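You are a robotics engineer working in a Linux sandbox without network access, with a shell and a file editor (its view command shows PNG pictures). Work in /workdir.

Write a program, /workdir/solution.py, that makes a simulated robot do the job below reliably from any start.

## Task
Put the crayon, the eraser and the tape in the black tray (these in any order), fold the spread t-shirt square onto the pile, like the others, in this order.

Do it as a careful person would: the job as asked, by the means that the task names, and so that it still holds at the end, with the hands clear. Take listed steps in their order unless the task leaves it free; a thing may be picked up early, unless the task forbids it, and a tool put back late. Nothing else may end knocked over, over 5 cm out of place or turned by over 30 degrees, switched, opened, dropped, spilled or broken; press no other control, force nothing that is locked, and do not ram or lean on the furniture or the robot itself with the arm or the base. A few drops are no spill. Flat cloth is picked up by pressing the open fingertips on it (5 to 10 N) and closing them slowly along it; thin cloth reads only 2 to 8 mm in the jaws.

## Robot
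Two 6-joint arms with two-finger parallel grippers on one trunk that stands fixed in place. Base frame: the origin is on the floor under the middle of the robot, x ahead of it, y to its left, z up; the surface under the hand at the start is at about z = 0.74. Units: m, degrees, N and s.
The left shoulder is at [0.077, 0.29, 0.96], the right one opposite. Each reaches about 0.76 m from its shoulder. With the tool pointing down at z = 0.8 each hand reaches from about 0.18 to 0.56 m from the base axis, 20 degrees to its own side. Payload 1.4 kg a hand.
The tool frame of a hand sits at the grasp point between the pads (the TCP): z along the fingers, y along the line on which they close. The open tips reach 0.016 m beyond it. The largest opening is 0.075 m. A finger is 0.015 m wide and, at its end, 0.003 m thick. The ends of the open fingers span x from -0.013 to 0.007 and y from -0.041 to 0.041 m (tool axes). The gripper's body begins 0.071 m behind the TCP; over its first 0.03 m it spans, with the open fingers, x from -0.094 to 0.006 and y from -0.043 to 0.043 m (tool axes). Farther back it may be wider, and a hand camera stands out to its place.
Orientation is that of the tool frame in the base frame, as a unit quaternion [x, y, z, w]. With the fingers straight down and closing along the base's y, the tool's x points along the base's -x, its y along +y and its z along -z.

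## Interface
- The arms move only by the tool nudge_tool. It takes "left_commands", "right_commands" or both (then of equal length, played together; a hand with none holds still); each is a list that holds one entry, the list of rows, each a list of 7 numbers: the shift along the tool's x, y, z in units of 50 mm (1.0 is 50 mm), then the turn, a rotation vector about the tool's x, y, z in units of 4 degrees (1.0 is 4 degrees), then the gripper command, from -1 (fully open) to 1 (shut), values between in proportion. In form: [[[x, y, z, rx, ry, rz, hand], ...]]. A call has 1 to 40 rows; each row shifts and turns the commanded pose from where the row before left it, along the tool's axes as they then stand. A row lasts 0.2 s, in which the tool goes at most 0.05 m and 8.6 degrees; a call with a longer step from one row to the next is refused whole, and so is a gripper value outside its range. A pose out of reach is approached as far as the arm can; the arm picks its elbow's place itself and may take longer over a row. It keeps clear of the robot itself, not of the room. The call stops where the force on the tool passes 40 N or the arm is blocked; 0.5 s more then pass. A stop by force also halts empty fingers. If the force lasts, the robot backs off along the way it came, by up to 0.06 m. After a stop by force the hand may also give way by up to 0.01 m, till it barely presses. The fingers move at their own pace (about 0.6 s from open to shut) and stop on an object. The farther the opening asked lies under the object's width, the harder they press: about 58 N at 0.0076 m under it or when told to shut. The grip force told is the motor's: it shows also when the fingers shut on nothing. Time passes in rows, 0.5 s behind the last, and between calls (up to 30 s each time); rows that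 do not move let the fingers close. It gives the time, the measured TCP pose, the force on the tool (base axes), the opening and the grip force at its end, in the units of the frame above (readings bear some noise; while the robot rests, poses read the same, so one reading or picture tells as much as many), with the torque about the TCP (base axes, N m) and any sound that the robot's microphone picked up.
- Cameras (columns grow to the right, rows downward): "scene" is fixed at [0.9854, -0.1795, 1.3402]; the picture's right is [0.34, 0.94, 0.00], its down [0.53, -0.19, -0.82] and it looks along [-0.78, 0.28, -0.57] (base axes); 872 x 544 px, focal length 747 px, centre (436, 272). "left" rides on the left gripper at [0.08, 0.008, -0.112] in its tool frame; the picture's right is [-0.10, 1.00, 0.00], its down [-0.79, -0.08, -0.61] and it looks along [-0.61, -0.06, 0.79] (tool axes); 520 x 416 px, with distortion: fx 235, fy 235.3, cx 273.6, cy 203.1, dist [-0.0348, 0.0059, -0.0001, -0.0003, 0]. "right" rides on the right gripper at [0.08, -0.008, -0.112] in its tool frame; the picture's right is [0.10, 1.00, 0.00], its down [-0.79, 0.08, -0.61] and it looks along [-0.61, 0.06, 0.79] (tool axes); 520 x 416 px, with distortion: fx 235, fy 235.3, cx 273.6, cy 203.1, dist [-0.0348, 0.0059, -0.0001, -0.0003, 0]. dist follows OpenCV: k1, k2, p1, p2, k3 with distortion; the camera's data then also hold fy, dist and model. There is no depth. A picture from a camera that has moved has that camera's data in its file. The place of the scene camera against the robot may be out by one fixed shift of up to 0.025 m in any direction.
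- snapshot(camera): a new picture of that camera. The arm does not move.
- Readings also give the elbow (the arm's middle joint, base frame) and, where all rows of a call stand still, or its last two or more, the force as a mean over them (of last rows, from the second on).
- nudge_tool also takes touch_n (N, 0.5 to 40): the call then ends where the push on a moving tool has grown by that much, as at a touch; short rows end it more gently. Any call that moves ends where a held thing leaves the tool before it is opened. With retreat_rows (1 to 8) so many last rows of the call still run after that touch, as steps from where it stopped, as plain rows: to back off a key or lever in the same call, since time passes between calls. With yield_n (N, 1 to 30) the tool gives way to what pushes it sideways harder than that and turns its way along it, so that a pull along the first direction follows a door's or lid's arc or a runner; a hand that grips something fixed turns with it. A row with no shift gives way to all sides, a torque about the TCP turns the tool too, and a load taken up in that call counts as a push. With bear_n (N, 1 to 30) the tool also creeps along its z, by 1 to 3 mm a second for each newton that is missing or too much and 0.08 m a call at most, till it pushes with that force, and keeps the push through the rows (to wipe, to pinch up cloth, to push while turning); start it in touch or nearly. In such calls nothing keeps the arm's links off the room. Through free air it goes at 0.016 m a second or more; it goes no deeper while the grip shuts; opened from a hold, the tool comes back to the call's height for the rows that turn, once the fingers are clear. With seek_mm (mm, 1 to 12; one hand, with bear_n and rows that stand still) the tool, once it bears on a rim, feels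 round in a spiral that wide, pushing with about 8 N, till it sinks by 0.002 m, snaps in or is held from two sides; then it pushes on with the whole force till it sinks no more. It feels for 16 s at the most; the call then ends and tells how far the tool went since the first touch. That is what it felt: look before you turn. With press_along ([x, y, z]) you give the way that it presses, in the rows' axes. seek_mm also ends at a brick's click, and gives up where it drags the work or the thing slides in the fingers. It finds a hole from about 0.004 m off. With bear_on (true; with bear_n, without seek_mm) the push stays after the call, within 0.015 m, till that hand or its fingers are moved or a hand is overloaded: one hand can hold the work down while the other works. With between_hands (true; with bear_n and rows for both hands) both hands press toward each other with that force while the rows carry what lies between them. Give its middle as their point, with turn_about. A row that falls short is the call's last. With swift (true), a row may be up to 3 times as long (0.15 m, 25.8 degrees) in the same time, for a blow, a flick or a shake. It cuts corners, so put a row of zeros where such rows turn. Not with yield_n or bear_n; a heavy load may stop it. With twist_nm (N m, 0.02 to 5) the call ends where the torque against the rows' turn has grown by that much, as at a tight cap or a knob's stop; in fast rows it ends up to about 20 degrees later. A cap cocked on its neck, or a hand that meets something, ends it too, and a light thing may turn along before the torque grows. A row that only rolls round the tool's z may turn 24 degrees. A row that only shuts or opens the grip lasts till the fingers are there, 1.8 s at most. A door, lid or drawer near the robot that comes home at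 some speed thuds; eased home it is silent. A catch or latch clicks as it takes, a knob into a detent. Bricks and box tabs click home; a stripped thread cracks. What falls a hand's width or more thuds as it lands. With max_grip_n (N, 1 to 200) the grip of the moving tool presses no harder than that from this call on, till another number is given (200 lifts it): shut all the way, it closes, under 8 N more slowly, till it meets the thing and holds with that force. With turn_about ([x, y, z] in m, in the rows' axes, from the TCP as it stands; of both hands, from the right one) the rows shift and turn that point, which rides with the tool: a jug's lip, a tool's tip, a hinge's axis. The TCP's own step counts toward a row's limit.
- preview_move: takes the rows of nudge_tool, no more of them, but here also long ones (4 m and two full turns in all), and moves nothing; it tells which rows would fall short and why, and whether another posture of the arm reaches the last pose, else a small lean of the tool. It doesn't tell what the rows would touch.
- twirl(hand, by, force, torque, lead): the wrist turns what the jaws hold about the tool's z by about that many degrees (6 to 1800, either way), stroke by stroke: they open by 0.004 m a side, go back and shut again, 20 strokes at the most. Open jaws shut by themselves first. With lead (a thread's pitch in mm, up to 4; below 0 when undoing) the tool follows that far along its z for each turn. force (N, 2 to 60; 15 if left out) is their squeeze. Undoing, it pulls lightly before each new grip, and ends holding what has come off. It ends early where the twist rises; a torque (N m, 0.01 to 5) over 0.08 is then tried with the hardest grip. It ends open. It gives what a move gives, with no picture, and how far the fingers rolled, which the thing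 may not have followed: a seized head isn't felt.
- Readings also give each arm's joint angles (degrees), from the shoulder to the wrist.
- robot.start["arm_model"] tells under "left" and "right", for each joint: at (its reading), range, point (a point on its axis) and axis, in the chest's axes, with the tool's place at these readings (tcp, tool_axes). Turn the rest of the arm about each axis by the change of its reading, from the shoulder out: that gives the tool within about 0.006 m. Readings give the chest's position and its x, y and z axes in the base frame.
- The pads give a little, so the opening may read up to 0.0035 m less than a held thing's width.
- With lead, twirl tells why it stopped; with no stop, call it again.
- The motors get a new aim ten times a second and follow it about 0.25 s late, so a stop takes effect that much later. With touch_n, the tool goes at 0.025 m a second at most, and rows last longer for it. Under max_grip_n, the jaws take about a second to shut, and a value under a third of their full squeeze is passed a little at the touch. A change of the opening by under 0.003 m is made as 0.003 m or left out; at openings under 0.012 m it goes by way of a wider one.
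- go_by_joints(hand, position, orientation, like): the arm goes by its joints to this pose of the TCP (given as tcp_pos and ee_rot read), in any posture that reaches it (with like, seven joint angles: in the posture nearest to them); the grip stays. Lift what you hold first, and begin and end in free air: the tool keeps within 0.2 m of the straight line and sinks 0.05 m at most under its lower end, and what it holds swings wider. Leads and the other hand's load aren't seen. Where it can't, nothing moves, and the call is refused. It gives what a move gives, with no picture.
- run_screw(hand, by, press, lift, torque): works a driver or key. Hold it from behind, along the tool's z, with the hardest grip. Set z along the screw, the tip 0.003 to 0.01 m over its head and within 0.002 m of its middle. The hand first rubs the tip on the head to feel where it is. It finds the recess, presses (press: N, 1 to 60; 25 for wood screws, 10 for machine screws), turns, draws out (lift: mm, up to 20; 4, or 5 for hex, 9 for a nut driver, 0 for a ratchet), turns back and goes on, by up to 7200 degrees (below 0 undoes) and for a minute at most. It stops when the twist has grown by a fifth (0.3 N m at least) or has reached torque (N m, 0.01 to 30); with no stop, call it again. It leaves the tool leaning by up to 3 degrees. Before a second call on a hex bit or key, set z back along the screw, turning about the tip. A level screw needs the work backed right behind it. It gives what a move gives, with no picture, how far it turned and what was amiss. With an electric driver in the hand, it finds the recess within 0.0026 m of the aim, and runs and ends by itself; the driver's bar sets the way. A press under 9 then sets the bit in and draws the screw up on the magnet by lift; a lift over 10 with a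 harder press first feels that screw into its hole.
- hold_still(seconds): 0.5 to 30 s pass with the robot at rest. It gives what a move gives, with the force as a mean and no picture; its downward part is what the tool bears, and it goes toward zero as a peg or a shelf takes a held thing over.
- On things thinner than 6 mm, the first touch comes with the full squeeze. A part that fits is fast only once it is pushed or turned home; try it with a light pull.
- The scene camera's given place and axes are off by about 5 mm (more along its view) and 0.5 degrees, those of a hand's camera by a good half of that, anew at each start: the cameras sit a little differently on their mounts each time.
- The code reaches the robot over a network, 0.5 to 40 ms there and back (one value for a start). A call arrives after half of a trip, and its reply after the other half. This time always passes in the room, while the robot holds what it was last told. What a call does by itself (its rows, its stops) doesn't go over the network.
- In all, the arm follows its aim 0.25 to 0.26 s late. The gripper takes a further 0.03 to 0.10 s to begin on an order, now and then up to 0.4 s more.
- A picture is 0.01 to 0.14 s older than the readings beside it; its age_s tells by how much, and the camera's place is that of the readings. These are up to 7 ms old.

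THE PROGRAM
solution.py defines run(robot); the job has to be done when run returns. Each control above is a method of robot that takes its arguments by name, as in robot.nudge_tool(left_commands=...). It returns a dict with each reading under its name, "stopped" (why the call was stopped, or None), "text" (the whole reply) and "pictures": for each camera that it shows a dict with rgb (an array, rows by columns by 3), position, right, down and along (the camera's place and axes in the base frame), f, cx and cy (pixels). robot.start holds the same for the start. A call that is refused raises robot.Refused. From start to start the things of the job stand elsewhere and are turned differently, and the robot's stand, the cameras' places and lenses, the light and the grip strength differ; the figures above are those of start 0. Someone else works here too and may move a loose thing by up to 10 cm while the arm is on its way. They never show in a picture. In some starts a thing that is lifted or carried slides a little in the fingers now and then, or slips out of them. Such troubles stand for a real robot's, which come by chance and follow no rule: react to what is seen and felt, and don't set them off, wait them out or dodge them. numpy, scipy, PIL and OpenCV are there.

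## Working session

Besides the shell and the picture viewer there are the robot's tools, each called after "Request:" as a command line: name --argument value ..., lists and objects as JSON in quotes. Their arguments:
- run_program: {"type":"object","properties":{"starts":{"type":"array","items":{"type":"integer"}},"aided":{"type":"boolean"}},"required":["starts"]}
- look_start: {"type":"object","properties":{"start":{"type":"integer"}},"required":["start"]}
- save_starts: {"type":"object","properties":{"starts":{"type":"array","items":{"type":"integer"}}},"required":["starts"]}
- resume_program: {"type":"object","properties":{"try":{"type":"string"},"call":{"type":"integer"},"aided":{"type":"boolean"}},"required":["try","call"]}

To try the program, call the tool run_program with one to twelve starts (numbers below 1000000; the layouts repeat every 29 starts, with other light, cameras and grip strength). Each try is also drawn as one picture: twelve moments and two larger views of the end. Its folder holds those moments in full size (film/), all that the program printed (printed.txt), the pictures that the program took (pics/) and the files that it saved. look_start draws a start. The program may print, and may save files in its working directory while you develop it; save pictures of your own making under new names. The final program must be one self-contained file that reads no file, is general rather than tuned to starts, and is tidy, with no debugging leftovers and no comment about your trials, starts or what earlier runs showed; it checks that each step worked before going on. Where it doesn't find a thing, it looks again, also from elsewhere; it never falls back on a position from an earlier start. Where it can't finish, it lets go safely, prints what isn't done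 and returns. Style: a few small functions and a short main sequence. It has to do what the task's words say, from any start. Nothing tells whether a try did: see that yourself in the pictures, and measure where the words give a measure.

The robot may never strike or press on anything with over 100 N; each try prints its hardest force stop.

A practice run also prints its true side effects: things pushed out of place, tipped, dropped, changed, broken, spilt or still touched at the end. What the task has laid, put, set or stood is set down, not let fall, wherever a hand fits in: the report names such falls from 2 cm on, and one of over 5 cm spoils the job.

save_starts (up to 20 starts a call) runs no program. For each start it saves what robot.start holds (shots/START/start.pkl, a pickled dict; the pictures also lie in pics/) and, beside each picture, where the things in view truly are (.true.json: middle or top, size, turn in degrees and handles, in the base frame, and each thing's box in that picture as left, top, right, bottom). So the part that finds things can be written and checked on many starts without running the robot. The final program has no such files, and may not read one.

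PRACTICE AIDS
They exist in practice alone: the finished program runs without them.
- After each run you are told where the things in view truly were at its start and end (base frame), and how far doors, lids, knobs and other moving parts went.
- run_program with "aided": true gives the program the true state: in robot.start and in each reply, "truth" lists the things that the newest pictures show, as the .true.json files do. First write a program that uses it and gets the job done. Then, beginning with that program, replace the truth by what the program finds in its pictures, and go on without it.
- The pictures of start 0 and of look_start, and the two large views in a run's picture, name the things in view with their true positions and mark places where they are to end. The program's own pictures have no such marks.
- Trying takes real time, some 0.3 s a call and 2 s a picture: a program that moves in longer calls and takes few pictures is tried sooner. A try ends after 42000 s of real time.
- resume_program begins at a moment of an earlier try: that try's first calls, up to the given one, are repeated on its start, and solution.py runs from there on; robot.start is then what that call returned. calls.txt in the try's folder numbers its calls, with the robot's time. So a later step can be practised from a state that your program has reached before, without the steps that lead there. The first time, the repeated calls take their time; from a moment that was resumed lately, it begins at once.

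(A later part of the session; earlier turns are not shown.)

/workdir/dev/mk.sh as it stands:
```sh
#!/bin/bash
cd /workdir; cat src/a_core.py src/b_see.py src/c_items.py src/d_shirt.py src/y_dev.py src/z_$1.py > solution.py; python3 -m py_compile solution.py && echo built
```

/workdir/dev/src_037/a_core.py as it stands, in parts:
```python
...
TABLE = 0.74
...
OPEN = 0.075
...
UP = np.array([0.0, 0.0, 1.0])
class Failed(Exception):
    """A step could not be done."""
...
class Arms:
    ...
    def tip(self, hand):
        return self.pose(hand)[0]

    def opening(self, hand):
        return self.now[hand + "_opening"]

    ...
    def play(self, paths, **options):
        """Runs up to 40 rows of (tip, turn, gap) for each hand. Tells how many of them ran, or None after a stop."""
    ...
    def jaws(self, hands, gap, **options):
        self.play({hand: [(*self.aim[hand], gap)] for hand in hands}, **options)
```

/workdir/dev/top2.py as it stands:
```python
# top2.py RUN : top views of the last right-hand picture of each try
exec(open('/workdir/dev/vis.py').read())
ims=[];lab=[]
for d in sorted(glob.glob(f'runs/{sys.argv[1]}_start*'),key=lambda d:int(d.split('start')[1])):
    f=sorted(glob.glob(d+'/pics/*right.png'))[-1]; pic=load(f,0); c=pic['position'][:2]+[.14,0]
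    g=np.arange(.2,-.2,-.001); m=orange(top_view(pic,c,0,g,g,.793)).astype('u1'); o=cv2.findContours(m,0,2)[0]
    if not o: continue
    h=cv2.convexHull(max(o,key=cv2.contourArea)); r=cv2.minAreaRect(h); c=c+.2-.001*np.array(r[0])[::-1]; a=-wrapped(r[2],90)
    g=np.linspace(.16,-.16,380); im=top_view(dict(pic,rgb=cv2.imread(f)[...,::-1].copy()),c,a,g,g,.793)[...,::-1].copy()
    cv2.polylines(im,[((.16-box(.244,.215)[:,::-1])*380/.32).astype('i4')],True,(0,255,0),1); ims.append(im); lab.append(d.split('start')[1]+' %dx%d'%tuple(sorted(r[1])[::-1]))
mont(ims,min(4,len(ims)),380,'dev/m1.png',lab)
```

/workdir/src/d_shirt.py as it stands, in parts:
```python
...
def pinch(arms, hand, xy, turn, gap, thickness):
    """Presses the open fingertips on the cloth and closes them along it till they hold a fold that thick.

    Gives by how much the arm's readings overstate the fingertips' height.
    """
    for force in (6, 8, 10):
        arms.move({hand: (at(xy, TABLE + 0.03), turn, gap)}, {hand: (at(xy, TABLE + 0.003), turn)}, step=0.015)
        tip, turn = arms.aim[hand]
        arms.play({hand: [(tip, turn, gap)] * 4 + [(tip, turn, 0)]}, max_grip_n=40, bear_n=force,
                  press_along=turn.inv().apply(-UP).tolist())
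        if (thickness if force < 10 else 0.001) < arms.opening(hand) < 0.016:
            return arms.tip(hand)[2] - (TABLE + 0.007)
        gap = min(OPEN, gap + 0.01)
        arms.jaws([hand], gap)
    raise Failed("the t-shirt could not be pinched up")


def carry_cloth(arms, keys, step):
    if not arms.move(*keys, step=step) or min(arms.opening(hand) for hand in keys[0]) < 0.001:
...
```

```bash
cd /workdir; cat runs/0[23]*_start*/log.txt runs/0[23]*_start*/*/log.txt 2>/dev/null | grep -B1 "NOTE.*out of reach" | grep -A1 "bear_n" | cut -c1-260 | head -40
```

```text
 t=114.7 l n=5 tip=[ 0.2192 -0.1149  0.7476] err=[-0.8  1.1  4.6] F=[-0.5, 5.0, 7.6] op=0.0329 gf=1.0 w=724 max_grip_n,bear_n,press_along
   NOTE left hand out of reach, approached as far as the arm can: row 3 (row 3: the arm would meet the robot's body; short by 0.0 m and 0.0 degrees)
```

```bash
cd /workdir; for f in $(find runs -name log.txt | sort | tail -70); do echo -n "$(echo $f | cut -d/ -f2): "; grep -m1 -A1 " l .*bear_n" $f | cut -c1-130 | tr '\n' ' ' | cut -c1-200; echo; done | grep "tip=\[ *0.2[0-3]"
```

```text
018_start57:  t=113.1 l n=5 tip=[ 0.264  -0.1331  0.7488] err=[-1.   0.5  0.5] F=[-0.7, 4.0, 8.2] op=0.0036 gf=48.6 w=627 max_grip_n,bear_n,pre  t=114.4 l n=4 tip=[ 0.2086 -0.112   0.781 ] err=[ 0.6  3.8 -7. ] F=[
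019_start2:  t=11.6 l n=5 tip=[ 0.2684 -0.074   0.7468] err=[-1.6 -0.   3.8] F=[-2.6, 1.7, 7.3] op=0.0031 gf=36.7 w=344 max_grip_n,bear_n,pres  t=12.9 l n=4 tip=[ 0.2096 -0.054   0.7851] err=[ 1.6  2.  -2.9] F=[3
019_start22:  t=13.1 l n=5 tip=[ 0.2607 -0.1935  0.7543] err=[-0.7  1.1  0.4] F=[-2.0, 6.0, 7.0] op=0.0018 gf=46.8 w=334 max_grip_n,bear_n,pres  t=14.4 l n=4 tip=[ 0.2105 -0.1273  0.779 ] err=[ 2.5 -2.3 -9. ] F=[1
019_start23:  t=12.9 l n=5 tip=[ 0.2168 -0.0698  0.7469] err=[-1.2  0.2  3.9] F=[2.6, -0.9, 8.3] op=0.0033 gf=37.6 w=392 max_grip_n,bear_n,pres  t=14.3 l n=4 tip=[ 0.2099 -0.0667  0.7857] err=[ 1.9  0.9 -2.3] F=[3
019_start25:  t=12.8 l n=5 tip=[ 0.2638 -0.0895  0.7483] err=[-1.2 -2.3 -0.6] F=[-0.2, 2.5, 8.1] op=0.0033 gf=35.7 w=432 max_grip_n,bear_n,pres  t=14.1 l n=4 tip=[ 0.21   -0.067   0.7787] err=[ 2.   2.2 -9.3] F=[2
019_start26:  t=12.8 l n=5 tip=[0.2158 0.0065 0.7474] err=[-0.5 -2.5 -0.7] F=[-1.2, 2.0, 8.3] op=0.003 gf=54.8 w=299 max_grip_n,bear_n,press_al  t=14.1 l n=4 tip=[0.2092 0.0126 0.7817] err=[ 1.2  0.8 -6.3] F=[2.9,
019_start28:  t=11.5 l n=5 tip=[ 0.2653 -0.1309  0.7488] err=[-0.1 -2.1  0. ] F=[3.2, -3.8, 8.0] op=0.0031 gf=51.5 w=350 max_grip_n,bear_n,pres  t=12.9 l n=4 tip=[ 0.2098 -0.1093  0.7787] err=[ 1.8  1.9 -9.3] F=[2
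019_start3:  t=13.1 l n=5 tip=[0.2654 0.0148 0.7483] err=[ 0.3 -2.6  0. ] F=[1.3, -2.3, 8.3] op=0.0032 gf=36.6 w=399 max_grip_n,bear_n,press_a  t=14.4 l n=4 tip=[0.2104 0.0368 0.7838] err=[ 2.4  2.  -4.2] F=[2.7,
019_start32:  t=12.6 l n=5 tip=[0.2678 0.0123 0.7484] err=[ 0.1 -3.   0.1] F=[1.9, -2.4, 8.4] op=0.0034 gf=37.2 w=361 max_grip_n,bear_n,press_a  t=13.9 l n=4 tip=[0.2114 0.0356 0.7827] err=[ 3.4  1.6 -5.3] F=[1.9,
019_start33:  t=12.5 l n=5 tip=[ 0.2712 -0.0368  0.747 ] err=[-0.8 -2.8  4. ] F=[1.4, -2.0, 9.2] op=0.0034 gf=34.6 w=330 max_grip_n,bear_n,pres  t=13.8 l n=4 tip=[ 0.2112 -0.0152  0.7848] err=[ 3.2  0.2 -3.2] F=[2
019_start6:  t=12.7 l n=5 tip=[ 0.2179 -0.0982  0.7528] err=[-0.4 -2.7  0.5] F=[-0.3, 3.4, 6.6] op=0.0032 gf=38.2 w=355 max_grip_n,bear_n,pres  t=14.1 l n=4 tip=[ 0.2099 -0.0932  0.781 ] err=[ 1.9 -0.2 -7. ] F=[0
019_start7:  t=11.8 l n=5 tip=[ 0.2196 -0.1331  0.7514] err=[-0.2 -2.   0.3] F=[0.3, 4.3, 10.2] op=0.0034 gf=35.1 w=330 max_grip_n,bear_n,pres  t=13.2 l n=4 tip=[ 0.2104 -0.1238  0.7796] err=[ 2.4  1.2 -8.4] F=[2
019_start9:  t=11.9 l n=5 tip=[ 0.3162 -0.141   0.7486] err=[-0.5 -3.  -0.4] F=[-3.3, 4.9, 7.6] op=0.003 gf=49.0 w=313 max_grip_n,bear_n,press  t=13.2 l n=4 tip=[ 0.2122 -0.1036  0.7802] err=[ 4.2  2.  -7.8] F=[2
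020_start18:  t=203.1 l n=5 tip=[ 0.3164 -0.0968  0.7484] err=[-0.6 -4.5 -0.5] F=[3.9, -4.4, 8.5] op=0.003 gf=50.8 w=735 max_grip_n,bear_n,pres  t=204.4 l n=4 tip=[ 0.2094 -0.0595  0.7756] err=[  1.4   2.1 -12.4] 
020_start2:  t=115.9 l n=5 tip=[ 0.2652 -0.0744  0.7471] err=[-1.5  1.7 -0.7] F=[1.3, -1.9, 9.0] op=0.0035 gf=36.4 w=432 max_grip_n,bear_n,pre  t=117.3 l n=4 tip=[ 0.2101 -0.0549  0.7808] err=[ 2.1  1.1 -7.2] F=[
020_start22:  t=108.7 l n=5 tip=[ 0.2591 -0.1877  0.7544] err=[-1.   0.2  0.5] F=[-3.0, 6.4, 7.7] op=0.0037 gf=44.0 w=417 max_grip_n,bear_n,pre  t=109.9 l n=3 tip=[ 0.2108 -0.1266  0.7777] err=[  2.8  -1.6 -10.3] 
020_start25:  t=118.9 l n=5 tip=[ 0.2651 -0.0921  0.7486] err=[-1.   0.3  0.4] F=[1.9, -3.3, 8.6] op=0.0039 gf=34.9 w=492 max_grip_n,bear_n,pre  t=120.3 l n=4 tip=[ 0.2098 -0.0625  0.7807] err=[ 1.8  6.7 -7.3] F=[
020_start26:  t=110.2 l n=5 tip=[0.216  0.0013 0.7478] err=[-1.3 -4.8 -0.2] F=[1.8, -2.3, 9.3] op=0.0032 gf=34.2 w=440 max_grip_n,bear_n,press_  t=111.6 l n=4 tip=[0.2107 0.019  0.7837] err=[ 2.7  7.2 -4.3] F=[0.5
020_start28:  t=110.0 l n=5 tip=[ 0.2651 -0.129   0.7487] err=[-0.2 -2.5  0.5] F=[0.7, -2.1, 9.5] op=0.0036 gf=50.5 w=404 max_grip_n,bear_n,pre  t=111.3 l n=4 tip=[ 0.2099 -0.1053  0.7808] err=[ 1.9  3.9 -7.2] F=[
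020_start33:  t=105.8 l n=5 tip=[ 0.2724 -0.0368  0.747 ] err=[-1.9  0.7 -0.4] F=[-0.1, 1.5, 8.8] op=0.004 gf=35.9 w=404 max_grip_n,bear_n,pres  t=107.1 l n=4 tip=[ 0.2081 -0.0121  0.7805] err=[ 0.1  3.3 -7.5] F=[
020_start6:  t=127.8 l n=5 tip=[ 0.2178 -0.1055  0.7529] err=[-1.1 -4.4 -0.4] F=[3.2, -3.3, 9.7] op=0.0032 gf=37.7 w=491 max_grip_n,bear_n,pre  t=129.1 l n=4 tip=[ 0.2094 -0.0907  0.7803] err=[ 1.4  2.3 -7.7] F=[
020_start7:  t=107.1 l n=5 tip=[ 0.2167 -0.1328  0.7514] err=[-0.9 -0.1  0.1] F=[2.0, -3.1, 8.9] op=0.0039 gf=35.1 w=426 max_grip_n,bear_n,pre  t=108.4 l n=4 tip=[ 0.2106 -0.1209  0.7801] err=[ 2.6  4.1 -7.9] F=[
020_start9:  t=111.7 l n=5 tip=[ 0.3153 -0.1424  0.7483] err=[-0.4  0.3 -0. ] F=[1.1, -0.4, 9.2] op=0.0036 gf=50.3 w=447 max_grip_n,bear_n,pre  t=113.2 l n=5 tip=[ 0.2114 -0.1     0.7795] err=[ 3.4  5.6 -8.5] F=[
022_start11:  t=116.5 l n=5 tip=[ 0.2135 -0.0324  0.7471] err=[-2.5 -0.4  4.1] F=[2.1, -1.4, 9.2] op=0.0035 gf=33.7 w=693 max_grip_n,bear_n,pre  t=117.8 l n=4 tip=[ 0.2082 -0.0299  0.7857] err=[ 0.2  0.3 -2.3] F=[
022_start15:  t=112.3 l n=5 tip=[0.2149 0.0155 0.7496] err=[-0.  -2.4  0.7] F=[-1.2, -0.2, 9.8] op=0.003 gf=52.7 w=612 max_grip_n,bear_n,press_  t=113.6 l n=4 tip=[0.2104 0.0262 0.782 ] err=[ 2.4  5.  -6. ] F=[3.0
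022_start25:  t=119.1 l n=5 tip=[ 0.2653 -0.0919  0.7485] err=[-0.2 -2.1 -0.3] F=[0.0, -0.9, 8.3] op=0.0039 gf=34.3 w=674 max_grip_n,bear_n,pre  t=120.6 l n=4 tip=[ 0.2091 -0.0657  0.7803] err=[ 1.1  4.1 -7.7] F=[
022_start27:  t=113.2 l n=5 tip=[ 0.3143 -0.0432  0.7478] err=[-0.  -1.1  0.3] F=[-1.3, 1.2, 6.6] op=0.0053 gf=36.9 w=692 max_grip_n,bear_n,pre  t=114.5 l n=4 tip=[ 0.2103 -0.0001  0.7849] err=[ 2.3  6.1 -3.1] F=[
022_start33:  t=106.0 l n=5 tip=[ 0.2714 -0.0373  0.7471] err=[-0.6 -3.3  4.1] F=[0.1, 1.4, 9.1] op=0.004 gf=35.7 w=633 max_grip_n,bear_n,press  t=107.4 l n=4 tip=[ 0.2084 -0.0117  0.7821] err=[ 0.4  3.7 -5.9] F=[
022_start4:  t=107.5 l n=5 tip=[ 0.2654 -0.035   0.7471] err=[-0.6 -3.   4.1] F=[-1.2, 2.8, 8.2] op=0.0041 gf=35.7 w=649 max_grip_n,bear_n,pre  t=108.9 l n=4 tip=[ 0.2104 -0.0104  0.7817] err=[ 2.4  4.8 -6.3] F=[
022_start7:  t=114.0 l n=5 tip=[ 0.2185 -0.1334  0.7515] err=[-1.1 -0.4  0.2] F=[2.0, -2.7, 8.9] op=0.0039 gf=35.0 w=734 max_grip_n,bear_n,pre  t=115.4 l n=4 tip=[ 0.2111 -0.1203  0.7797] err=[ 3.1  4.7 -8.3] F=[
022_start8:  t=103.8 l n=5 tip=[ 0.3166 -0.0908  0.7489] err=[ 0.5 -1.8 -0.4] F=[-1.2, 0.5, 6.0] op=0.0035 gf=52.4 w=572 max_grip_n,bear_n,pre  t=105.3 l n=5 tip=[ 0.2108 -0.05    0.7792] err=[ 2.8  3.6 -8.8] F=[
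023_start10:  t=104.9 l n=5 tip=[ 0.3189 -0.0787  0.7451] err=[ 0.9 -2.7  2.1] F=[3.9, -3.5, 8.0] op=0.0054 gf=33.9 w=741 max_grip_n,bear_n,pre  t=106.4 l n=5 tip=[ 0.2122 -0.0469  0.78  ] err=[ 4.2 -3.3 -8. ] F=[
023_start13:  t=114.7 l n=5 tip=[ 0.2192 -0.1149  0.7476] err=[-0.8  1.1  4.6] F=[-0.5, 5.0, 7.6] op=0.0329 gf=1.0 w=724 max_grip_n,bear_n,pres    NOTE left hand out of reach, approached as far as the arm can: row
023_start14:  t=112.5 l n=5 tip=[ 0.2699 -0.0296  0.7472] err=[-4.1 -1.6  4.2] F=[1.9, -1.8, 9.4] op=0.0041 gf=37.3 w=742 max_grip_n,bear_n,pre  t=113.8 l n=4 tip=[ 0.2117 -0.0059  0.7818] err=[ 3.7  2.9 -6.2] F=[
023_start17:  t=115.6 l n=5 tip=[ 0.2175 -0.1104  0.7495] err=[ 0.1 -1.   0. ] F=[-0.7, 4.5, 7.7] op=0.0036 gf=33.6 w=836 max_grip_n,bear_n,pre  t=116.9 l n=4 tip=[ 0.2099 -0.11    0.7802] err=[ 1.9 -1.  -7.8] F=[
023_start19:  t=119.6 l n=5 tip=[ 0.2637 -0.0113  0.7483] err=[-0.3  0.9  0.2] F=[1.7, -0.3, 9.7] op=0.0033 gf=37.4 w=842 max_grip_n,bear_n,pre  t=120.9 l n=4 tip=[0.2128 0.0069 0.7824] err=[ 4.8  0.3 -5.6] F=[2.3
023_start20:  t=116.5 l n=5 tip=[ 0.2156 -0.0325  0.7465] err=[-0.4 -2.5  3.5] F=[-0.6, 1.3, 8.3] op=0.0038 gf=37.2 w=827 max_grip_n,bear_n,pre  t=117.8 l n=4 tip=[ 0.2101 -0.0259  0.7855] err=[ 2.1  2.3 -2.5] F=[
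023_start21:  t=104.2 l n=5 tip=[ 0.2671 -0.0634  0.7477] err=[-1.1  0.8 -0.4] F=[1.4, 1.9, 7.8] op=0.0037 gf=46.8 w=731 max_grip_n,bear_n,pres  t=105.6 l n=4 tip=[ 0.2105 -0.0459  0.7809] err=[ 2.5  1.5 -7.1] F=[
023_start23:  t=112.5 l n=5 tip=[ 0.215  -0.0686  0.747 ] err=[-3.   1.4  4. ] F=[2.0, -1.3, 8.7] op=0.0035 gf=37.2 w=856 max_grip_n,bear_n,pre  t=113.9 l n=4 tip=[ 0.2109 -0.0678  0.7811] err=[ 2.9 -0.2 -6.9] F=[
023_start24:  t=117.0 l n=5 tip=[0.2168 0.0199 0.7482] err=[-1.2 -2.1  5.2] F=[2.4, -1.0, 8.3] op=0.0039 gf=36.9 w=776 max_grip_n,bear_n,press_  t=118.3 l n=4 tip=[0.2112 0.0282 0.7824] err=[ 3.2  3.8 -5.6] F=[2.7
023_start5:  t=118.3 l n=5 tip=[ 0.2696 -0.033   0.7469] err=[-0.4 -3.   3.9] F=[1.4, -2.5, 10.9] op=0.004 gf=34.4 w=806 max_grip_n,bear_n,pre  t=119.7 l n=4 tip=[ 0.2087 -0.011   0.7849] err=[ 0.7  1.  -3.1] F=[
027_start162:  t=116.5 l n=5 tip=[ 0.2191 -0.1079  0.7493] err=[-0.4  0.4 -0.4] F=[-0.6, 4.2, 8.5] op=0.0031 gf=33.4 w=414 max_grip_n,bear_n,pre       q l [63.4, 54.6, 0.0, 75.6, 50.7, 89.3, 60.9] 
```

```bash
cd /workdir; python3 - <<'EOF'
p='src/d_shirt.py'; s=open(p).read()
old=s[s.index("        tip, turn = arms.aim[hand]\n        arms.play({hand: [(tip, turn, gap)] * 4"):s.index("    raise Failed(\"the t-shirt could not be pinched up\")")]
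new='''        tip, turn = arms.aim[hand]
        rows = [(tip, turn, gap)] * 4 + [(tip, turn, 0)]
        done = arms.play({hand: rows}, max_grip_n=40, bear_n=force, press_along=turn.inv().apply(-UP).tolist())
        if (thickness if force < 10 else 0.001) < arms.opening(hand) < 0.016:
            return arms.tip(hand)[2] - (TABLE + 0.007)
        if "robot's body" in arms.now["text"]:
            turn = Rot.from_euler("y", 12, degrees=True) * turn           # leans the wrist away from the body
        gap = min(OPEN, gap + 0.01) if done == len(rows) else gap
        arms.jaws([hand], gap)
'''
s=s.replace(old,new); open(p,'w').write(s)
EOF
sed -n '/^def pinch/,/^def carry/p' src/d_shirt.py; dev/mk.sh shirt; sed -n 84,97p runs/040_start245/calls.txt
```

```text
def pinch(arms, hand, xy, turn, gap, thickness):
    """Presses the open fingertips on the cloth and closes them along it till they hold a fold that thick.

    Gives by how much the arm's readings overstate the fingertips' height.
    """
    for force in (6, 8, 10):
        arms.move({hand: (at(xy, TABLE + 0.03), turn, gap)}, {hand: (at(xy, TABLE + 0.003), turn)}, step=0.015)
        tip, turn = arms.aim[hand]
        rows = [(tip, turn, gap)] * 4 + [(tip, turn, 0)]
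        done = arms.play({hand: rows}, max_grip_n=40, bear_n=force, press_along=turn.inv().apply(-UP).tolist())
        if (thickness if force < 10 else 0.001) < arms.opening(hand) < 0.016:
            return arms.tip(hand)[2] - (TABLE + 0.007)
        if "robot's body" in arms.now["text"]:
            turn = Rot.from_euler("y", 12, degrees=True) * turn           # leans the wrist away from the body
        gap = min(OPEN, gap + 0.01) if done == len(rows) else gap
        arms.jaws([hand], gap)
    raise Failed("the t-shirt could not be pinched up")


def carry_cloth(arms, keys, step):
built
84 90.3 s nudge_tool
85 93.4 s nudge_tool
86 94.4 s hold_still
87 94.4 s snapshot
88 95.6 s nudge_tool
89 96.7 s nudge_tool
90 98.7 s nudge_tool
91 99.5 s nudge_tool
92 100.4 s nudge_tool
93 101.7 s nudge_tool
94 103.0 s nudge_tool
95 104.0 s hold_still
96 104.0 s snapshot
97 105.2 s nudge_tool
```

```bash
cd /workdir; python3 - <<'EOF'
p='src/d_shirt.py'; s=open(p).read()
old=s[s.index("        rows = [(tip, turn, gap)] * 4 + [(tip, turn, 0)]"):s.index("    raise Failed(\"the t-shirt could not be pinched up\")")]
new='''        arms.play({hand: [(tip, turn, gap)] * 4 + [(tip, turn, 0)]}, max_grip_n=40, bear_n=force,
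                  press_along=turn.inv().apply(-UP).tolist())
        if (thickness if force < 10 else 0.001) < arms.opening(hand) < 0.016:
            return arms.tip(hand)[2] - (TABLE + 0.007)
        if "robot's body" in arms.now["text"]:
            turn = Rot.from_euler("y", 12, degrees=True) * turn           # leans the wrist away from the body
        else:
            gap = min(OPEN, gap + 0.01)
        arms.jaws([hand], gap)
'''
s=s.replace(old,new); open(p,'w').write(s)
EOF
sed -n '/^def pinch/,/^def carry/p' src/d_shirt.py; dev/mk.sh shirt
```

```text
def pinch(arms, hand, xy, turn, gap, thickness):
    """Presses the open fingertips on the cloth and closes them along it till they hold a fold that thick.

    Gives by how much the arm's readings overstate the fingertips' height.
    """
    for force in (6, 8, 10):
        arms.move({hand: (at(xy, TABLE + 0.03), turn, gap)}, {hand: (at(xy, TABLE + 0.003), turn)}, step=0.015)
        tip, turn = arms.aim[hand]
        arms.play({hand: [(tip, turn, gap)] * 4 + [(tip, turn, 0)]}, max_grip_n=40, bear_n=force,
                  press_along=turn.inv().apply(-UP).tolist())
        if (thickness if force < 10 else 0.001) < arms.opening(hand) < 0.016:
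            return arms.tip(hand)[2] - (TABLE + 0.007)
        if "robot's body" in arms.now["text"]:
            turn = Rot.from_euler("y", 12, degrees=True) * turn           # leans the wrist away from the body
        else:
            gap = min(OPEN, gap + 0.01)
        arms.jaws([hand], gap)
    raise Failed("the t-shirt could not be pinched up")


def carry_cloth(arms, keys, step):
built
```

Request:
resume_program --try "040_start245" --call 94

```text
start 245: the program ran to its end; ended at 231 s after 87 calls; force stops 0; side effects: none; picture: runs/043_start245/film.png
truly, at the start (base frame, m): crayon middle [0.272, 0.054, 0.748], turned 82.0 degrees; black tray top [0.558, 0.191, 0.744], turned -87.0 degrees; eraser middle [0.425, 0.008, 0.748], turned -110.0 degrees; tape middle [0.441, 0.077, 0.749], turned -89.0 degrees; orange t-shirt middle [0.454, -0.22, 0.742], its own corners (two of the hem, then the upper outer ends) [[0.194, -0.038, 0.742], [0.194, -0.402, 0.743], [0.581, -0.495, 0.743], [0.581, 0.054, 0.743]], the middle of its top edge [0.678, -0.22, 0.742], 100% lying open
truly, at the end (base frame, m): crayon middle [0.59, 0.165, 0.752], turned -175.0 degrees; black tray top [0.558, 0.191, 0.744], turned -87.0 degrees; eraser middle [0.591, 0.208, 0.752], turned 7.0 degrees; tape middle [0.517, 0.196, 0.753], turned -54.0 degrees; orange t-shirt middle [0.318, -0.525, 0.797], its own corners (two of the hem, then the upper outer ends) [[0.425, -0.478, 0.784], [0.4, -0.603, 0.786], [0.382, -0.508, 0.787], [0.384, -0.57, 0.803]], the middle of its top edge [0.447, -0.524, 0.783], 27% lying open; folded orange t-shirt middle [0.342, -0.529, 0.771], turned -98.0 degrees; folded orange t-shirt middle [0.34, -0.537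, 0.75], turned -100.0 degrees; tray middle [0.558, 0.191, 0.754], turned -87.0 degrees
```

```bash
cd /workdir; f=$(find runs/043_start245 -name log.txt | head -1); head -22 $f | cut -c1-240; cat runs/043_start245/printed.txt; python3 dev/top2.py 043
```

```text
 t=105.8 r n=1 tip=[ 0.3301 -0.4505  0.9701] err=[ 0.1 -0.5  0.1] F=[2.0, -0.6, 0.8] op=0.075 gf=0.0 w=339 
 t=107.9 l n=8 tip=[0.2464 0.0062 0.9593] err=[ 1.4  6.2 -0.7] F=[4.1, -3.3, 1.7] op=0.075 gf=0.0 w=345 
search t-shirt [0.24 0.  ] Place(xy=array([ 0.214, -0.116]), yaw=-3.0, score=0.9685086011886597)
 t=110.9 l n=5 tip=[ 0.2572 -0.117   0.8045] err=[ 2.2 -1.   4.5] F=[-2.6, 5.6, 0.0] op=0.075 gf=0.1 w=355 
home in hem Place(xy=array([ 0.214, -0.116]), yaw=-3.0, score=0.9685086011886597) Place(xy=array([ 0.222, -0.118]), yaw=-3.0, score=0.9702376057603417)
 t=114.5 l n=6 tip=[ 0.2182 -0.1178  0.7479] err=[-3.8  0.2  4.9] F=[-1.2, 5.0, 7.9] op=0.0396 gf=0.2 w=390 
 t=117.3 l n=5 tip=[ 0.2177 -0.1182  0.7477] err=[-0.5 -0.4 -0.2] F=[0.1, 4.3, 7.8] op=0.0032 gf=35.3 w=466 max_grip_n,bear_n,press_along
 t=118.6 l n=4 tip=[ 0.2109 -0.1148  0.7796] err=[ 2.9 -0.4 -8.4] F=[1.7, -3.0, -3.4] op=0.0032 gf=34.9 w=499 
 t=121.1 r n=10 tip=[ 0.6357 -0.236   0.7921] err=[-1.2 -0.3 -1.3] F=[-7.9, -1.4, 0.1] op=0.075 gf=0.1 w=549 
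search collar [ 0.6642 -0.2357] Place(xy=array([ 0.6502, -0.2217]), yaw=5.0, score=0.8605822697281837)
 t=124.8 r n=10 tip=[ 0.6329 -0.1241  0.7489] err=[3.1 0.7 5.9] F=[3.9, 2.0, 8.0] op=0.0331 gf=0.0 w=610 
 t=127.7 r n=5 tip=[ 0.6354 -0.1248  0.7475] err=[ 2.6 -0.7 -1.3] F=[3.4, 0.3, 8.5] op=0.003 gf=33.9 w=656 max_grip_n,bear_n,press_along
offsets {'left': 0.0007006954346117089, 'right': 0.0005465275235688738}
 t=130.7 l n=12 tip=[0.213  0.0364 1.1128] err=[ 2.2  1.1 -0.9] F=[2.2, -0.6, 1.8] op=0.0032 gf=34.4 w=696 
 t=130.7 r n=12 tip=[ 0.6325 -0.0063  1.1073] err=[-2.9  3.5 -9.6] F=[-8.0, -4.9, -4.0] op=0.003 gf=33.7 w=696 
 t=133.4 l n=10 tip=[ 0.1955 -0.1053  0.9373] err=[-0.4 -0.3  1.6] F=[-1.3, 1.8, -0.1] op=0.0032 gf=34.2 w=727 
 t=133.4 r n=10 tip=[ 0.6211 -0.1534  0.939 ] err=[ 0.6 -3.4  0.1] F=[2.0, 1.7, 1.7] op=0.003 gf=34.1 w=727 
 t=136.4 l n=12 tip=[0.2158 0.0706 0.7608] err=[ 0.8 -4.4  2.6] F=[-0.4, -0.1, 2.7] op=0.0032 gf=33.6 w=780 
 t=136.4 r n=12 tip=[0.6394 0.0257 0.7583] err=[-0.2 -4.3 -0.1] F=[-8.6, -4.5, 1.9] op=0.003 gf=33.7 w=780 
 t=137.3 l n=1 tip=[0.2155 0.0704 0.7609] err=[-0.3 -0.2  0.1] F=[0.6, 0.7, 0.0] op=0.0283 gf=0.0 w=797 
 t=137.3 r n=1 tip=[0.6407 0.027  0.7569] err=[ 1.1 -3.  -1.5] F=[5.1, 3.2, -1.5] op=0.0281 gf=0.0 w=797 
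 t=138.4 l n=3 tip=[0.2216 0.0899 0.8223] err=[-3.5  0.2 -2.3] F=[0.0, -1.4, -2.1] op=0.0283 gf=0.0 w=818 
```

View /workdir/runs/043_start245/film.png

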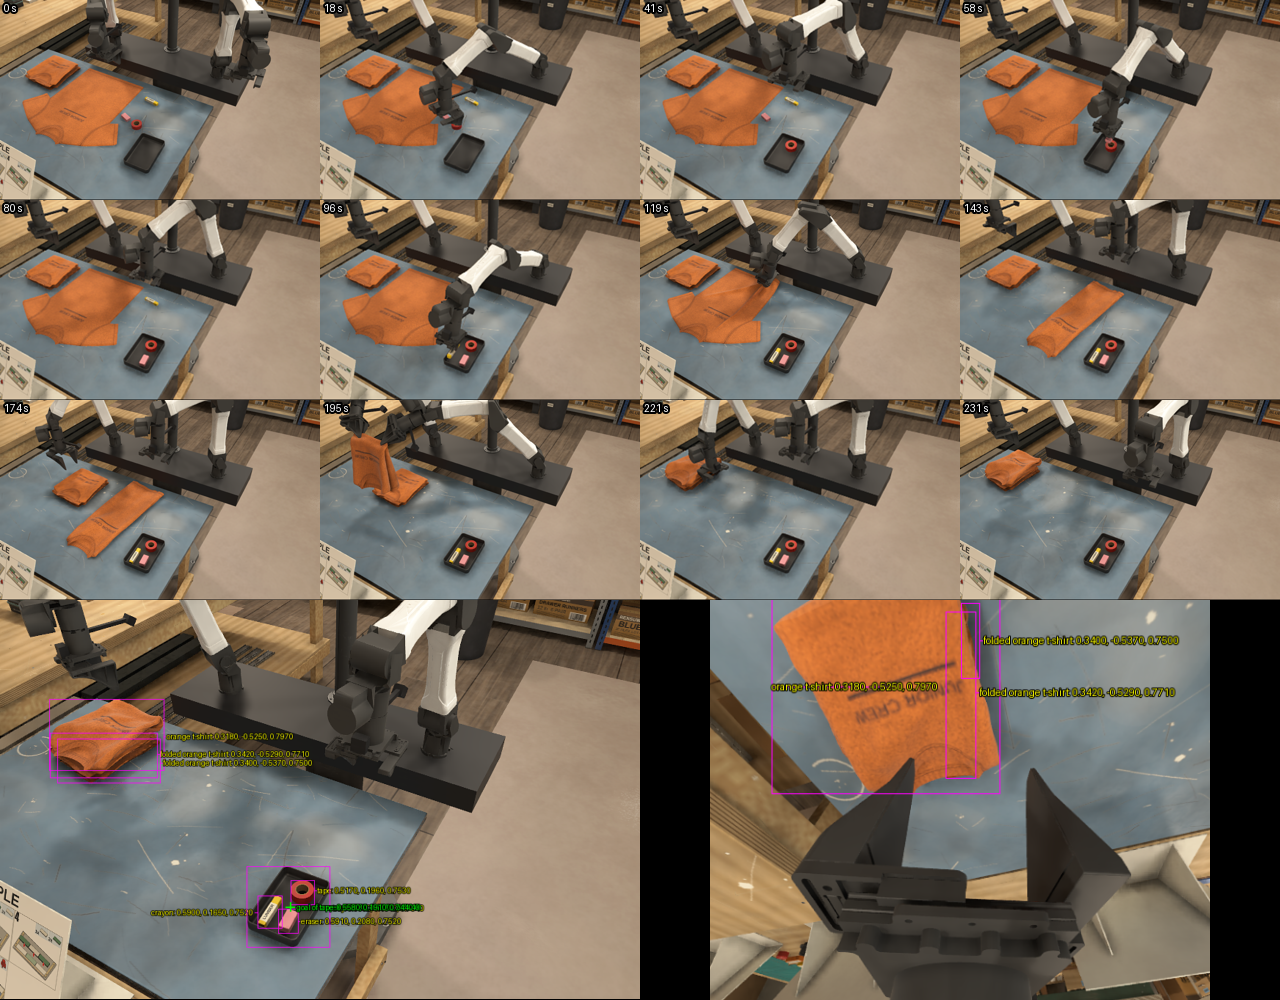

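```bash
cd /workdir; cp dev/final_040.py solution.py; python3 -m py_compile solution.py && echo compiles; cmp solution.py dev/final_040.py && echo identical; for f in $(find runs/040_start251 -name '*.py'); do cmp $f solution.py && echo "same as $f"; done; wc -l solution.py; grep -nE "DEV|truth|note\(|trace\(|open\(" solution.py; tail -16 solution.py
```

```text
compiles
identical
same as runs/040_start251/solution.py
821 solution.py
    for hand in ("right", "left"):
        arms.move({hand: (at(arms.tip(hand), PARKED[hand][0][2]), arms.aim[hand][1])}, {hand: PARKED[hand]})


def run(robot):
    arms = Arms(robot)
    steps = [(fill_tray, "putting the crayon, the eraser and the tape in the tray"),
             (fold_shirt, "folding the t-shirt neatly onto the pile")]
    try:
        arms.move({"right": PARKED["right"]})
        while steps:
            steps[0][0](arms)
            steps.pop(0)
    except (Failed, robot.Refused) as trouble:
        print(f"Not done: {'; '.join(words for _, words in steps)} ({trouble})")
    clear_hands(arms)
```

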